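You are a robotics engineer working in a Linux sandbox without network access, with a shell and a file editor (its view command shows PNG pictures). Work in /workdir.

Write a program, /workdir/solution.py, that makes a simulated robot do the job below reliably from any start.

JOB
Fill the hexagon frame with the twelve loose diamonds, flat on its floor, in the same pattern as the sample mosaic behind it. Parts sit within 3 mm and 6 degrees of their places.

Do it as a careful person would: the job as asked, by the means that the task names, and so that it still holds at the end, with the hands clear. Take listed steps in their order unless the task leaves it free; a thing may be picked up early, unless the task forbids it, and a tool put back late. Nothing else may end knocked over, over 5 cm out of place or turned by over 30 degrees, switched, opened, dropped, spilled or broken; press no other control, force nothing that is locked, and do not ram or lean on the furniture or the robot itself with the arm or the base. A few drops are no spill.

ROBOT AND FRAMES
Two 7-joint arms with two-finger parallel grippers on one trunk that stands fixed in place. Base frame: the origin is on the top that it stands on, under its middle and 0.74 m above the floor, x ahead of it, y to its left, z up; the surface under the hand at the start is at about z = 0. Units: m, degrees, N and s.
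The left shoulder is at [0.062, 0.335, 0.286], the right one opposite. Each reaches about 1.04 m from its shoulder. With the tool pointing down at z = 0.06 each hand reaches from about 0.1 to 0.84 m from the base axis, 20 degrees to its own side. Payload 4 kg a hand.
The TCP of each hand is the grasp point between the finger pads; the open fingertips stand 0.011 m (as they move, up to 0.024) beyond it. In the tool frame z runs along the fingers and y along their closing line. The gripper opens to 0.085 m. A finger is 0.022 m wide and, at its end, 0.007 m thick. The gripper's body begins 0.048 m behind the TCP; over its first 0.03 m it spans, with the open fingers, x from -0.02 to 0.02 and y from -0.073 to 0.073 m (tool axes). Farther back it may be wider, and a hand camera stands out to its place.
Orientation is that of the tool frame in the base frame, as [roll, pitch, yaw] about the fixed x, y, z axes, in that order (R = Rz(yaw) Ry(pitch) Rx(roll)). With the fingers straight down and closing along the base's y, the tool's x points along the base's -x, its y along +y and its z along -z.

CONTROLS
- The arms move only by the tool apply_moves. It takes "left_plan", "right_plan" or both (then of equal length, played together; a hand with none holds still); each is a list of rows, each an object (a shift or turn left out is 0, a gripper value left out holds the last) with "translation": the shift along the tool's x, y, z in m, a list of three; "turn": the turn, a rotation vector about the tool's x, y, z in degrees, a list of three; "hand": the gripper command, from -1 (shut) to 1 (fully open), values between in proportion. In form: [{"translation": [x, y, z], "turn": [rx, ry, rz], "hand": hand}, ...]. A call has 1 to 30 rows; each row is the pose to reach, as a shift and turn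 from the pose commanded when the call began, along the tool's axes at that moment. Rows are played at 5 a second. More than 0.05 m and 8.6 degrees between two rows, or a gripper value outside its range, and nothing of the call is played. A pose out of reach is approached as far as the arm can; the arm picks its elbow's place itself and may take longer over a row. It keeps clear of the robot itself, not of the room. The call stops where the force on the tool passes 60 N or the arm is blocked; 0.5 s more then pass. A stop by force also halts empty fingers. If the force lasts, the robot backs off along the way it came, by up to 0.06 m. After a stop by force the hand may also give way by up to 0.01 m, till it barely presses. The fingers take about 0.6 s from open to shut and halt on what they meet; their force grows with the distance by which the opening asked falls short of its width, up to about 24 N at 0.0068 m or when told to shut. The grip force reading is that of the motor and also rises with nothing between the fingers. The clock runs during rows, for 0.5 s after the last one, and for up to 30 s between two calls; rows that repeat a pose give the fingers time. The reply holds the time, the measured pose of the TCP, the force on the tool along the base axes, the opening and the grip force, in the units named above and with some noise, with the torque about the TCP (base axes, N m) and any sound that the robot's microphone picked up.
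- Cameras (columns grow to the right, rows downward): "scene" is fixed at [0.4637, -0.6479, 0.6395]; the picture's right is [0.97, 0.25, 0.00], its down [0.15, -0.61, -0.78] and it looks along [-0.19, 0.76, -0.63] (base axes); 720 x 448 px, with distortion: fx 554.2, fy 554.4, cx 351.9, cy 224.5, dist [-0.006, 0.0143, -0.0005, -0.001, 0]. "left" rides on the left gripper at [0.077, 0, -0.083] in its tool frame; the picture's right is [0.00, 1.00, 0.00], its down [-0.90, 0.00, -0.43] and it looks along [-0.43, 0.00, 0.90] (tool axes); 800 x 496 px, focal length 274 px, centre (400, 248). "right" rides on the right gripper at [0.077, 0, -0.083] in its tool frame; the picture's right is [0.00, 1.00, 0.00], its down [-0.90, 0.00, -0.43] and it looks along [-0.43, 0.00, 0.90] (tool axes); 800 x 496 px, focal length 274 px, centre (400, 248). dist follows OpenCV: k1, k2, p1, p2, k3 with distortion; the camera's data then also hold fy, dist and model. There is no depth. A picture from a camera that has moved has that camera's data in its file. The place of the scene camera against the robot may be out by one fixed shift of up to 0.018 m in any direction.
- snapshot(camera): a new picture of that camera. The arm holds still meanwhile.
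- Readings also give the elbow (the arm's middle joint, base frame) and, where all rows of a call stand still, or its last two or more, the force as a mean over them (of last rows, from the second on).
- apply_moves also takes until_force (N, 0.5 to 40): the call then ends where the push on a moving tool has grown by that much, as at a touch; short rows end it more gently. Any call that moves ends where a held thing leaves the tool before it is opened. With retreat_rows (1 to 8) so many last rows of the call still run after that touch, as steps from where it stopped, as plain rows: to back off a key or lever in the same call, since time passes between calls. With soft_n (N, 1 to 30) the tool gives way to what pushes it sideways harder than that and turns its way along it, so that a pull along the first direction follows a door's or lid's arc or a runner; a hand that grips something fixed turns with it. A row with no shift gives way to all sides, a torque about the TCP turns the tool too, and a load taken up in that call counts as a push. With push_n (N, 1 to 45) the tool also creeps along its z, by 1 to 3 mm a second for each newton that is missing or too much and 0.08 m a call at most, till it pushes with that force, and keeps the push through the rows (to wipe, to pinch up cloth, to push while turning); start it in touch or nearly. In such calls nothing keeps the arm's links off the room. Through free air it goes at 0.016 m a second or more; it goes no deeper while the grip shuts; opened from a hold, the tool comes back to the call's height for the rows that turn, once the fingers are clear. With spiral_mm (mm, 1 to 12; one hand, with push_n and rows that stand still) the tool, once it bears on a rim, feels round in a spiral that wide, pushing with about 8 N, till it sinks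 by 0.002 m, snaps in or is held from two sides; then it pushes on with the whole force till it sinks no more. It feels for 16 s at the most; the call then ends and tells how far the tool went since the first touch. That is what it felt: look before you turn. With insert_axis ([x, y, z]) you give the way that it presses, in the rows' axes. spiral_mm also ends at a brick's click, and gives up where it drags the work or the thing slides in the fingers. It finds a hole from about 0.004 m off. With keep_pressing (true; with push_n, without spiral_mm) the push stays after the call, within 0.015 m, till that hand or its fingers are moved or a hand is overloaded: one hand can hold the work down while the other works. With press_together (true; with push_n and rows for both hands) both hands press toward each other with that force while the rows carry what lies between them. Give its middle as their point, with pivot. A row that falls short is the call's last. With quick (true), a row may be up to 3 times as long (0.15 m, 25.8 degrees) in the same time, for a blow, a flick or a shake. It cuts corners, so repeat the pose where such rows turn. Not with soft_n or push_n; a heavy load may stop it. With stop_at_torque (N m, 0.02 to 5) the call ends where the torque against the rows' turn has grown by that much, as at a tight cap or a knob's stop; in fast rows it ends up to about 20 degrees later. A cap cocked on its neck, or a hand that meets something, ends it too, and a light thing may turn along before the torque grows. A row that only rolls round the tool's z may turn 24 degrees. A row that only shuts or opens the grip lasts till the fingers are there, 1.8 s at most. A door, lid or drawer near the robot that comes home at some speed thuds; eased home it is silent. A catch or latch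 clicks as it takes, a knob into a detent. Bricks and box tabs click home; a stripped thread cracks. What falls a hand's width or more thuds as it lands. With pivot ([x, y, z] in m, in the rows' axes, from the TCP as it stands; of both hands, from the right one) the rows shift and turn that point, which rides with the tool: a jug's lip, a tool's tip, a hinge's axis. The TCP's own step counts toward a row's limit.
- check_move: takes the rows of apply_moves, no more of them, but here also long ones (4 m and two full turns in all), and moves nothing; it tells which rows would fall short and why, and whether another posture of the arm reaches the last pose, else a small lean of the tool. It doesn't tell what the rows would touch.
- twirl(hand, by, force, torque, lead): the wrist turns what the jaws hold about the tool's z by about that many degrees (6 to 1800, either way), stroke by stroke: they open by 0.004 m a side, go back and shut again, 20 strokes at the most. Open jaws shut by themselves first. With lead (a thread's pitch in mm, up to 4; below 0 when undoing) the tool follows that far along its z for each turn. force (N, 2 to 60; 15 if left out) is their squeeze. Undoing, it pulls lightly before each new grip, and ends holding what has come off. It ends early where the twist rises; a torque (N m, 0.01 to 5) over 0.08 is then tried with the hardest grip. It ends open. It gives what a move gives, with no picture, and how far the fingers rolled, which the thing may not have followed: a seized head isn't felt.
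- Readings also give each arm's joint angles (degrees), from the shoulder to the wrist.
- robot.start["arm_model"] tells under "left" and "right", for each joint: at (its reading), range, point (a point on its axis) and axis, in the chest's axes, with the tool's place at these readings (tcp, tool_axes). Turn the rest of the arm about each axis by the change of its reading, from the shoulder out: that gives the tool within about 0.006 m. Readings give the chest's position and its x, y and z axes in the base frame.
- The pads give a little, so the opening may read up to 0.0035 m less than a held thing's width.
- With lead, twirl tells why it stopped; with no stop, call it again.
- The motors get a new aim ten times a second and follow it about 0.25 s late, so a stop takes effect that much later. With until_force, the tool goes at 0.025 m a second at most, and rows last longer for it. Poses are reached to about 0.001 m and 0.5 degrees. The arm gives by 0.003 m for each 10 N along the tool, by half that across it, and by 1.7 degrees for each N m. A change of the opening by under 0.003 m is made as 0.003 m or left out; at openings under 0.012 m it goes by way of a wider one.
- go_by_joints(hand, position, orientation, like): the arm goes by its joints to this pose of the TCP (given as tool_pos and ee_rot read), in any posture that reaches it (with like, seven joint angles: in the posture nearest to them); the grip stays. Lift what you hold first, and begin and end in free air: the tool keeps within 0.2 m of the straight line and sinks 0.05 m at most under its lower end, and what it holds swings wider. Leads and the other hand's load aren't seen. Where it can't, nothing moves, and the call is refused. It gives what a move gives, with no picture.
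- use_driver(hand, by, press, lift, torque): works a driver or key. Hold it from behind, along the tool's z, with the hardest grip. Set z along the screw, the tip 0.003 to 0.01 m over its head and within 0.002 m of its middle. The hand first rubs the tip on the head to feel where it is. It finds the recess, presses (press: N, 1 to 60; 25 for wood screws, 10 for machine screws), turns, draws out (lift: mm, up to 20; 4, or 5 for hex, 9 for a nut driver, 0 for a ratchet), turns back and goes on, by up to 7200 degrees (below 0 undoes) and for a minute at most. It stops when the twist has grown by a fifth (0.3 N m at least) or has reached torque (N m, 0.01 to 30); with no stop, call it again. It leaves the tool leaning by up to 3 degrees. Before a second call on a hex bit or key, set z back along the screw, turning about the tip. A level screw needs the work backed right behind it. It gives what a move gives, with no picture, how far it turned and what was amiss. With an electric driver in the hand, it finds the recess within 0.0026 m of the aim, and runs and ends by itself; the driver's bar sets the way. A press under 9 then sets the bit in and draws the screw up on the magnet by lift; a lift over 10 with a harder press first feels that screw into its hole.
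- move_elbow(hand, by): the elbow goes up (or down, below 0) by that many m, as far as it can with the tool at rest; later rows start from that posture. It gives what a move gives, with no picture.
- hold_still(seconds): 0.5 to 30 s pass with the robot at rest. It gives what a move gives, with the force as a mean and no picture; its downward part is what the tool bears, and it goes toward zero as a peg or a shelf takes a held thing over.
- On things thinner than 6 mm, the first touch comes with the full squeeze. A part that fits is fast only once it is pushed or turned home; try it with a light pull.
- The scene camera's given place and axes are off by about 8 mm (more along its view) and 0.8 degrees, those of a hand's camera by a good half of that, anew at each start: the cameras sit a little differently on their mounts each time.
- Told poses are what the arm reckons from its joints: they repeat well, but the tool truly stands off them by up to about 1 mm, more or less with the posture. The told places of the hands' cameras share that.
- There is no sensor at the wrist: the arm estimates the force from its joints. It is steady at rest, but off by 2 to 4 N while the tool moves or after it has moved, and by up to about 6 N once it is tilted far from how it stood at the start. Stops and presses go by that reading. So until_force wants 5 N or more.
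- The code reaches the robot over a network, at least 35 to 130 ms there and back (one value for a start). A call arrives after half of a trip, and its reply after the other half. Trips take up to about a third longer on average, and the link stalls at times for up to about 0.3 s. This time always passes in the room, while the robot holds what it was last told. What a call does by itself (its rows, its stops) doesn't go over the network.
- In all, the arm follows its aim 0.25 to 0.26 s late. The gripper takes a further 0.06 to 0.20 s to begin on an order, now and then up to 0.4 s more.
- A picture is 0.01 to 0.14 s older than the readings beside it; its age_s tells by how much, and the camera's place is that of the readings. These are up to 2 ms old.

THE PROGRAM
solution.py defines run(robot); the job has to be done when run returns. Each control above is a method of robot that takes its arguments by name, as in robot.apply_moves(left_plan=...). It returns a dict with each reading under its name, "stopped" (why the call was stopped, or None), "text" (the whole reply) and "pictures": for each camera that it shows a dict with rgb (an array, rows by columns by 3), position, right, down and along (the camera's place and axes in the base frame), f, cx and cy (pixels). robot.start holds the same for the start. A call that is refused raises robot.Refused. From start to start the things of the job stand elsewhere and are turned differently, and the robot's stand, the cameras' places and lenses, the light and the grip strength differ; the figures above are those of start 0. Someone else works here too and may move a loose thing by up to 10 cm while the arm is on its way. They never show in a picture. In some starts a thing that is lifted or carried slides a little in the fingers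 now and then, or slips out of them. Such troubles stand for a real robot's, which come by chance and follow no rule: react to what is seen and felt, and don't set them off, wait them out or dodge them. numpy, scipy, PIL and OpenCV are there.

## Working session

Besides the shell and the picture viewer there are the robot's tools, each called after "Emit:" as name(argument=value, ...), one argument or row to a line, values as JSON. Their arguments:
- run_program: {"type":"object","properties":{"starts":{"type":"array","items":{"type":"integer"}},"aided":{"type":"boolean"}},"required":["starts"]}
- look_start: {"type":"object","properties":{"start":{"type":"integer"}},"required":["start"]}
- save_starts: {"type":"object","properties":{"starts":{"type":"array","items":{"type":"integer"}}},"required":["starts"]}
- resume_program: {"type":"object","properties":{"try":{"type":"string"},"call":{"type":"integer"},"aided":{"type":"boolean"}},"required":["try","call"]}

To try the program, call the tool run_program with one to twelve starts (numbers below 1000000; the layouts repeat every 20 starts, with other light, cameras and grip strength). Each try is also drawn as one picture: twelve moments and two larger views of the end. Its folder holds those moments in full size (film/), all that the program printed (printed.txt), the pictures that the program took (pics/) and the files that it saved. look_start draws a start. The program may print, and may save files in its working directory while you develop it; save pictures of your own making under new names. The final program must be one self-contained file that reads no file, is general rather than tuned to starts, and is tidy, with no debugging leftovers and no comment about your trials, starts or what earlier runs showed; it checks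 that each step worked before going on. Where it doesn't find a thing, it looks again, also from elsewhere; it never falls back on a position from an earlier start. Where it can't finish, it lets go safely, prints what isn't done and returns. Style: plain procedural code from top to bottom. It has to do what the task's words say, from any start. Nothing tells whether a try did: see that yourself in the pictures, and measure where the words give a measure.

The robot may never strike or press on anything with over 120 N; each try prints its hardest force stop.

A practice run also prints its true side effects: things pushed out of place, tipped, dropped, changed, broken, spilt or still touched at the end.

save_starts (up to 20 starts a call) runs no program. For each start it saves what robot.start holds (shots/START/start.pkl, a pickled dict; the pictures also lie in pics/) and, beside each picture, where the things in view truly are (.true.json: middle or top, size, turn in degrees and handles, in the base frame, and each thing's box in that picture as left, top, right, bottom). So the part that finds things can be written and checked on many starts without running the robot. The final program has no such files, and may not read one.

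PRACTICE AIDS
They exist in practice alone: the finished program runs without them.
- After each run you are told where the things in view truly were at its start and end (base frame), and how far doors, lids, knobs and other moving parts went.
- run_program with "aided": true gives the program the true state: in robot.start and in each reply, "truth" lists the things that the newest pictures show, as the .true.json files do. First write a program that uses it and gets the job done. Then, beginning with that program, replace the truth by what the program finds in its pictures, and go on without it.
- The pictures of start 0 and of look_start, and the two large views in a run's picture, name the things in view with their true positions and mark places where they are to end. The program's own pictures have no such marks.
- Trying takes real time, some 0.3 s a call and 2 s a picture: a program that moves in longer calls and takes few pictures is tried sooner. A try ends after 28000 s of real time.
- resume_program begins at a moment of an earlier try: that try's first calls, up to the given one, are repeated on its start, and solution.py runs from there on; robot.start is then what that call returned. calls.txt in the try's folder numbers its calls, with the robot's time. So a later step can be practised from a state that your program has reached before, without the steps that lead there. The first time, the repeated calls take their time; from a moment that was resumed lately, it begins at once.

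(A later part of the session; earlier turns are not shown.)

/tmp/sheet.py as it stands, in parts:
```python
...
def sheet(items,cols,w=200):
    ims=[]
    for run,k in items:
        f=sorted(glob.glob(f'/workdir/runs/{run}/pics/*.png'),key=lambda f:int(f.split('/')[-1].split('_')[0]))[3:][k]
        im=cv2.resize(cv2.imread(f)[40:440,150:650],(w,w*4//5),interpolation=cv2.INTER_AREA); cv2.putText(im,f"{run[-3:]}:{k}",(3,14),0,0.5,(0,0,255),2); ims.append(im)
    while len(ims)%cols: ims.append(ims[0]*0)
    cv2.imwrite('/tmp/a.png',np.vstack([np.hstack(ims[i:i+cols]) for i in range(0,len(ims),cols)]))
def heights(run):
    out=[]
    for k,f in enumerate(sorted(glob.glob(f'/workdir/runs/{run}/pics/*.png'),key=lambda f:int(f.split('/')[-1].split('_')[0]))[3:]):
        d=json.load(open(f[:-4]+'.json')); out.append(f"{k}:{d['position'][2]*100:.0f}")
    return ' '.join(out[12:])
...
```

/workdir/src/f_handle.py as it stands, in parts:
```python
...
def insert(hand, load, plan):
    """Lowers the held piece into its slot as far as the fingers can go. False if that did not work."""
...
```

View /tmp/a.png

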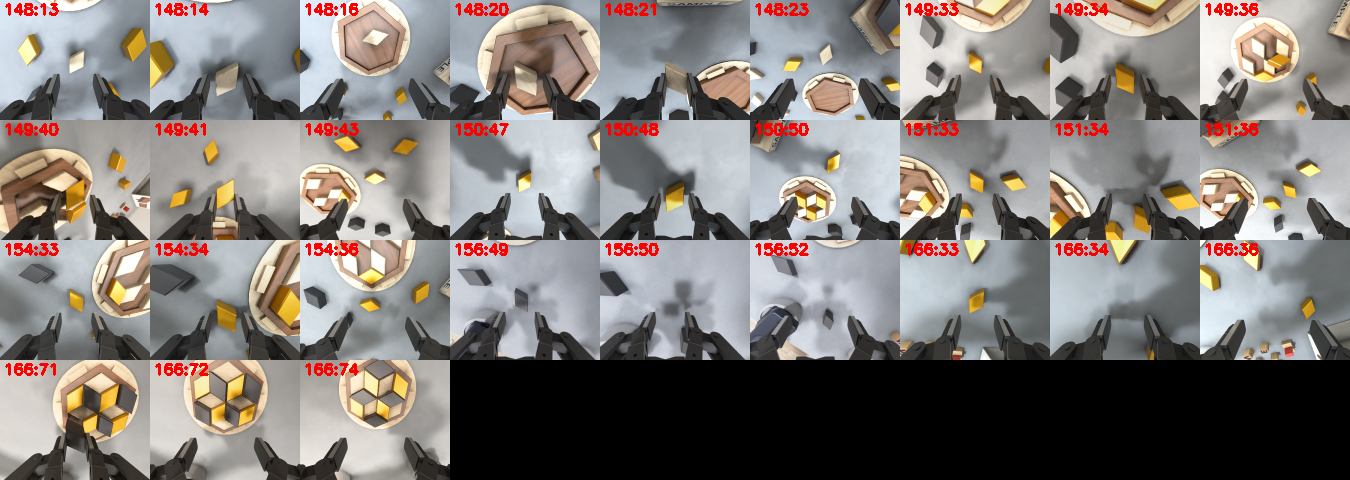

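```bash
cd /workdir; python3 - <<'E'
import sys,json,glob; sys.path.insert(0,'/tmp'); from sheet import *
for r,k in ((148,14),(150,48),(154,34),(151,34)):
    C=[l.split() for l in open(f'runs/023_start{r}/calls.txt')]
    S=[i for i,c in enumerate(C) if c[-1]=='snapshot']
    print(r,' '.join(f"{c[3][:5]}@{c[1]}" for c in C[S[k]:S[k+1]+1]))
print(heights('023_start152'))
sheet([('023_start150',k) for k in (48,49,50,53)]+[('023_start154',k) for k in (34,35,36,39)],8,170)
E
```

```text
148 snaps@93.4 apply@95.1 apply@98.1 apply@99.8 apply@101.4 check@101.6 apply@103.4 snaps@103.5
150 snaps@305.2 apply@307.0 apply@309.7 apply@311.3 apply@313.0 check@313.1 apply@315.8 snaps@315.9
154 snaps@218.9 apply@220.8 apply@222.2 apply@223.8 apply@225.4 check@225.6 apply@227.0 snaps@227.1
151 snaps@207.3 apply@209.1 check@209.1 apply@212.9 snaps@212.9
12:28 13:29 14:29 15:29 16:32 17:32 18:32 19:26 20:26 21:28 22:28 23:29 24:17 25:11 26:16 27:19 28:17 29:11 30:16 31:19 32:17 33:11 34:11 35:16 36:19 37:17 38:11 39:16 40:19 41:18 42:12 43:17 44:19 45:18 46:12 47:17 48:19 49:18 50:12 51:17 52:19 53:18 54:12 55:17 56:19 57:19 58:13 59:18 60:19 61:19 62:13 63:18 64:19 65:25 66:25 67:17 68:17 69:17 70:25 71:19 72:13 73:18 74:19 75:19 76:13 77:18 78:19 79:21 80:21 81:21 82:21
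```

View /tmp/a.png

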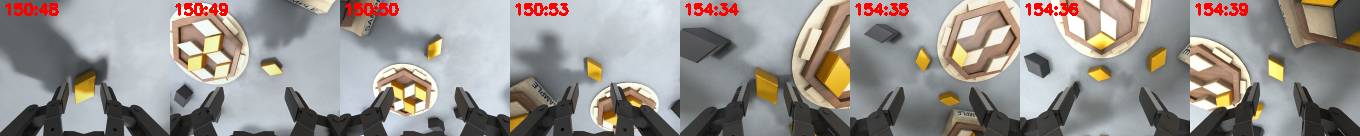

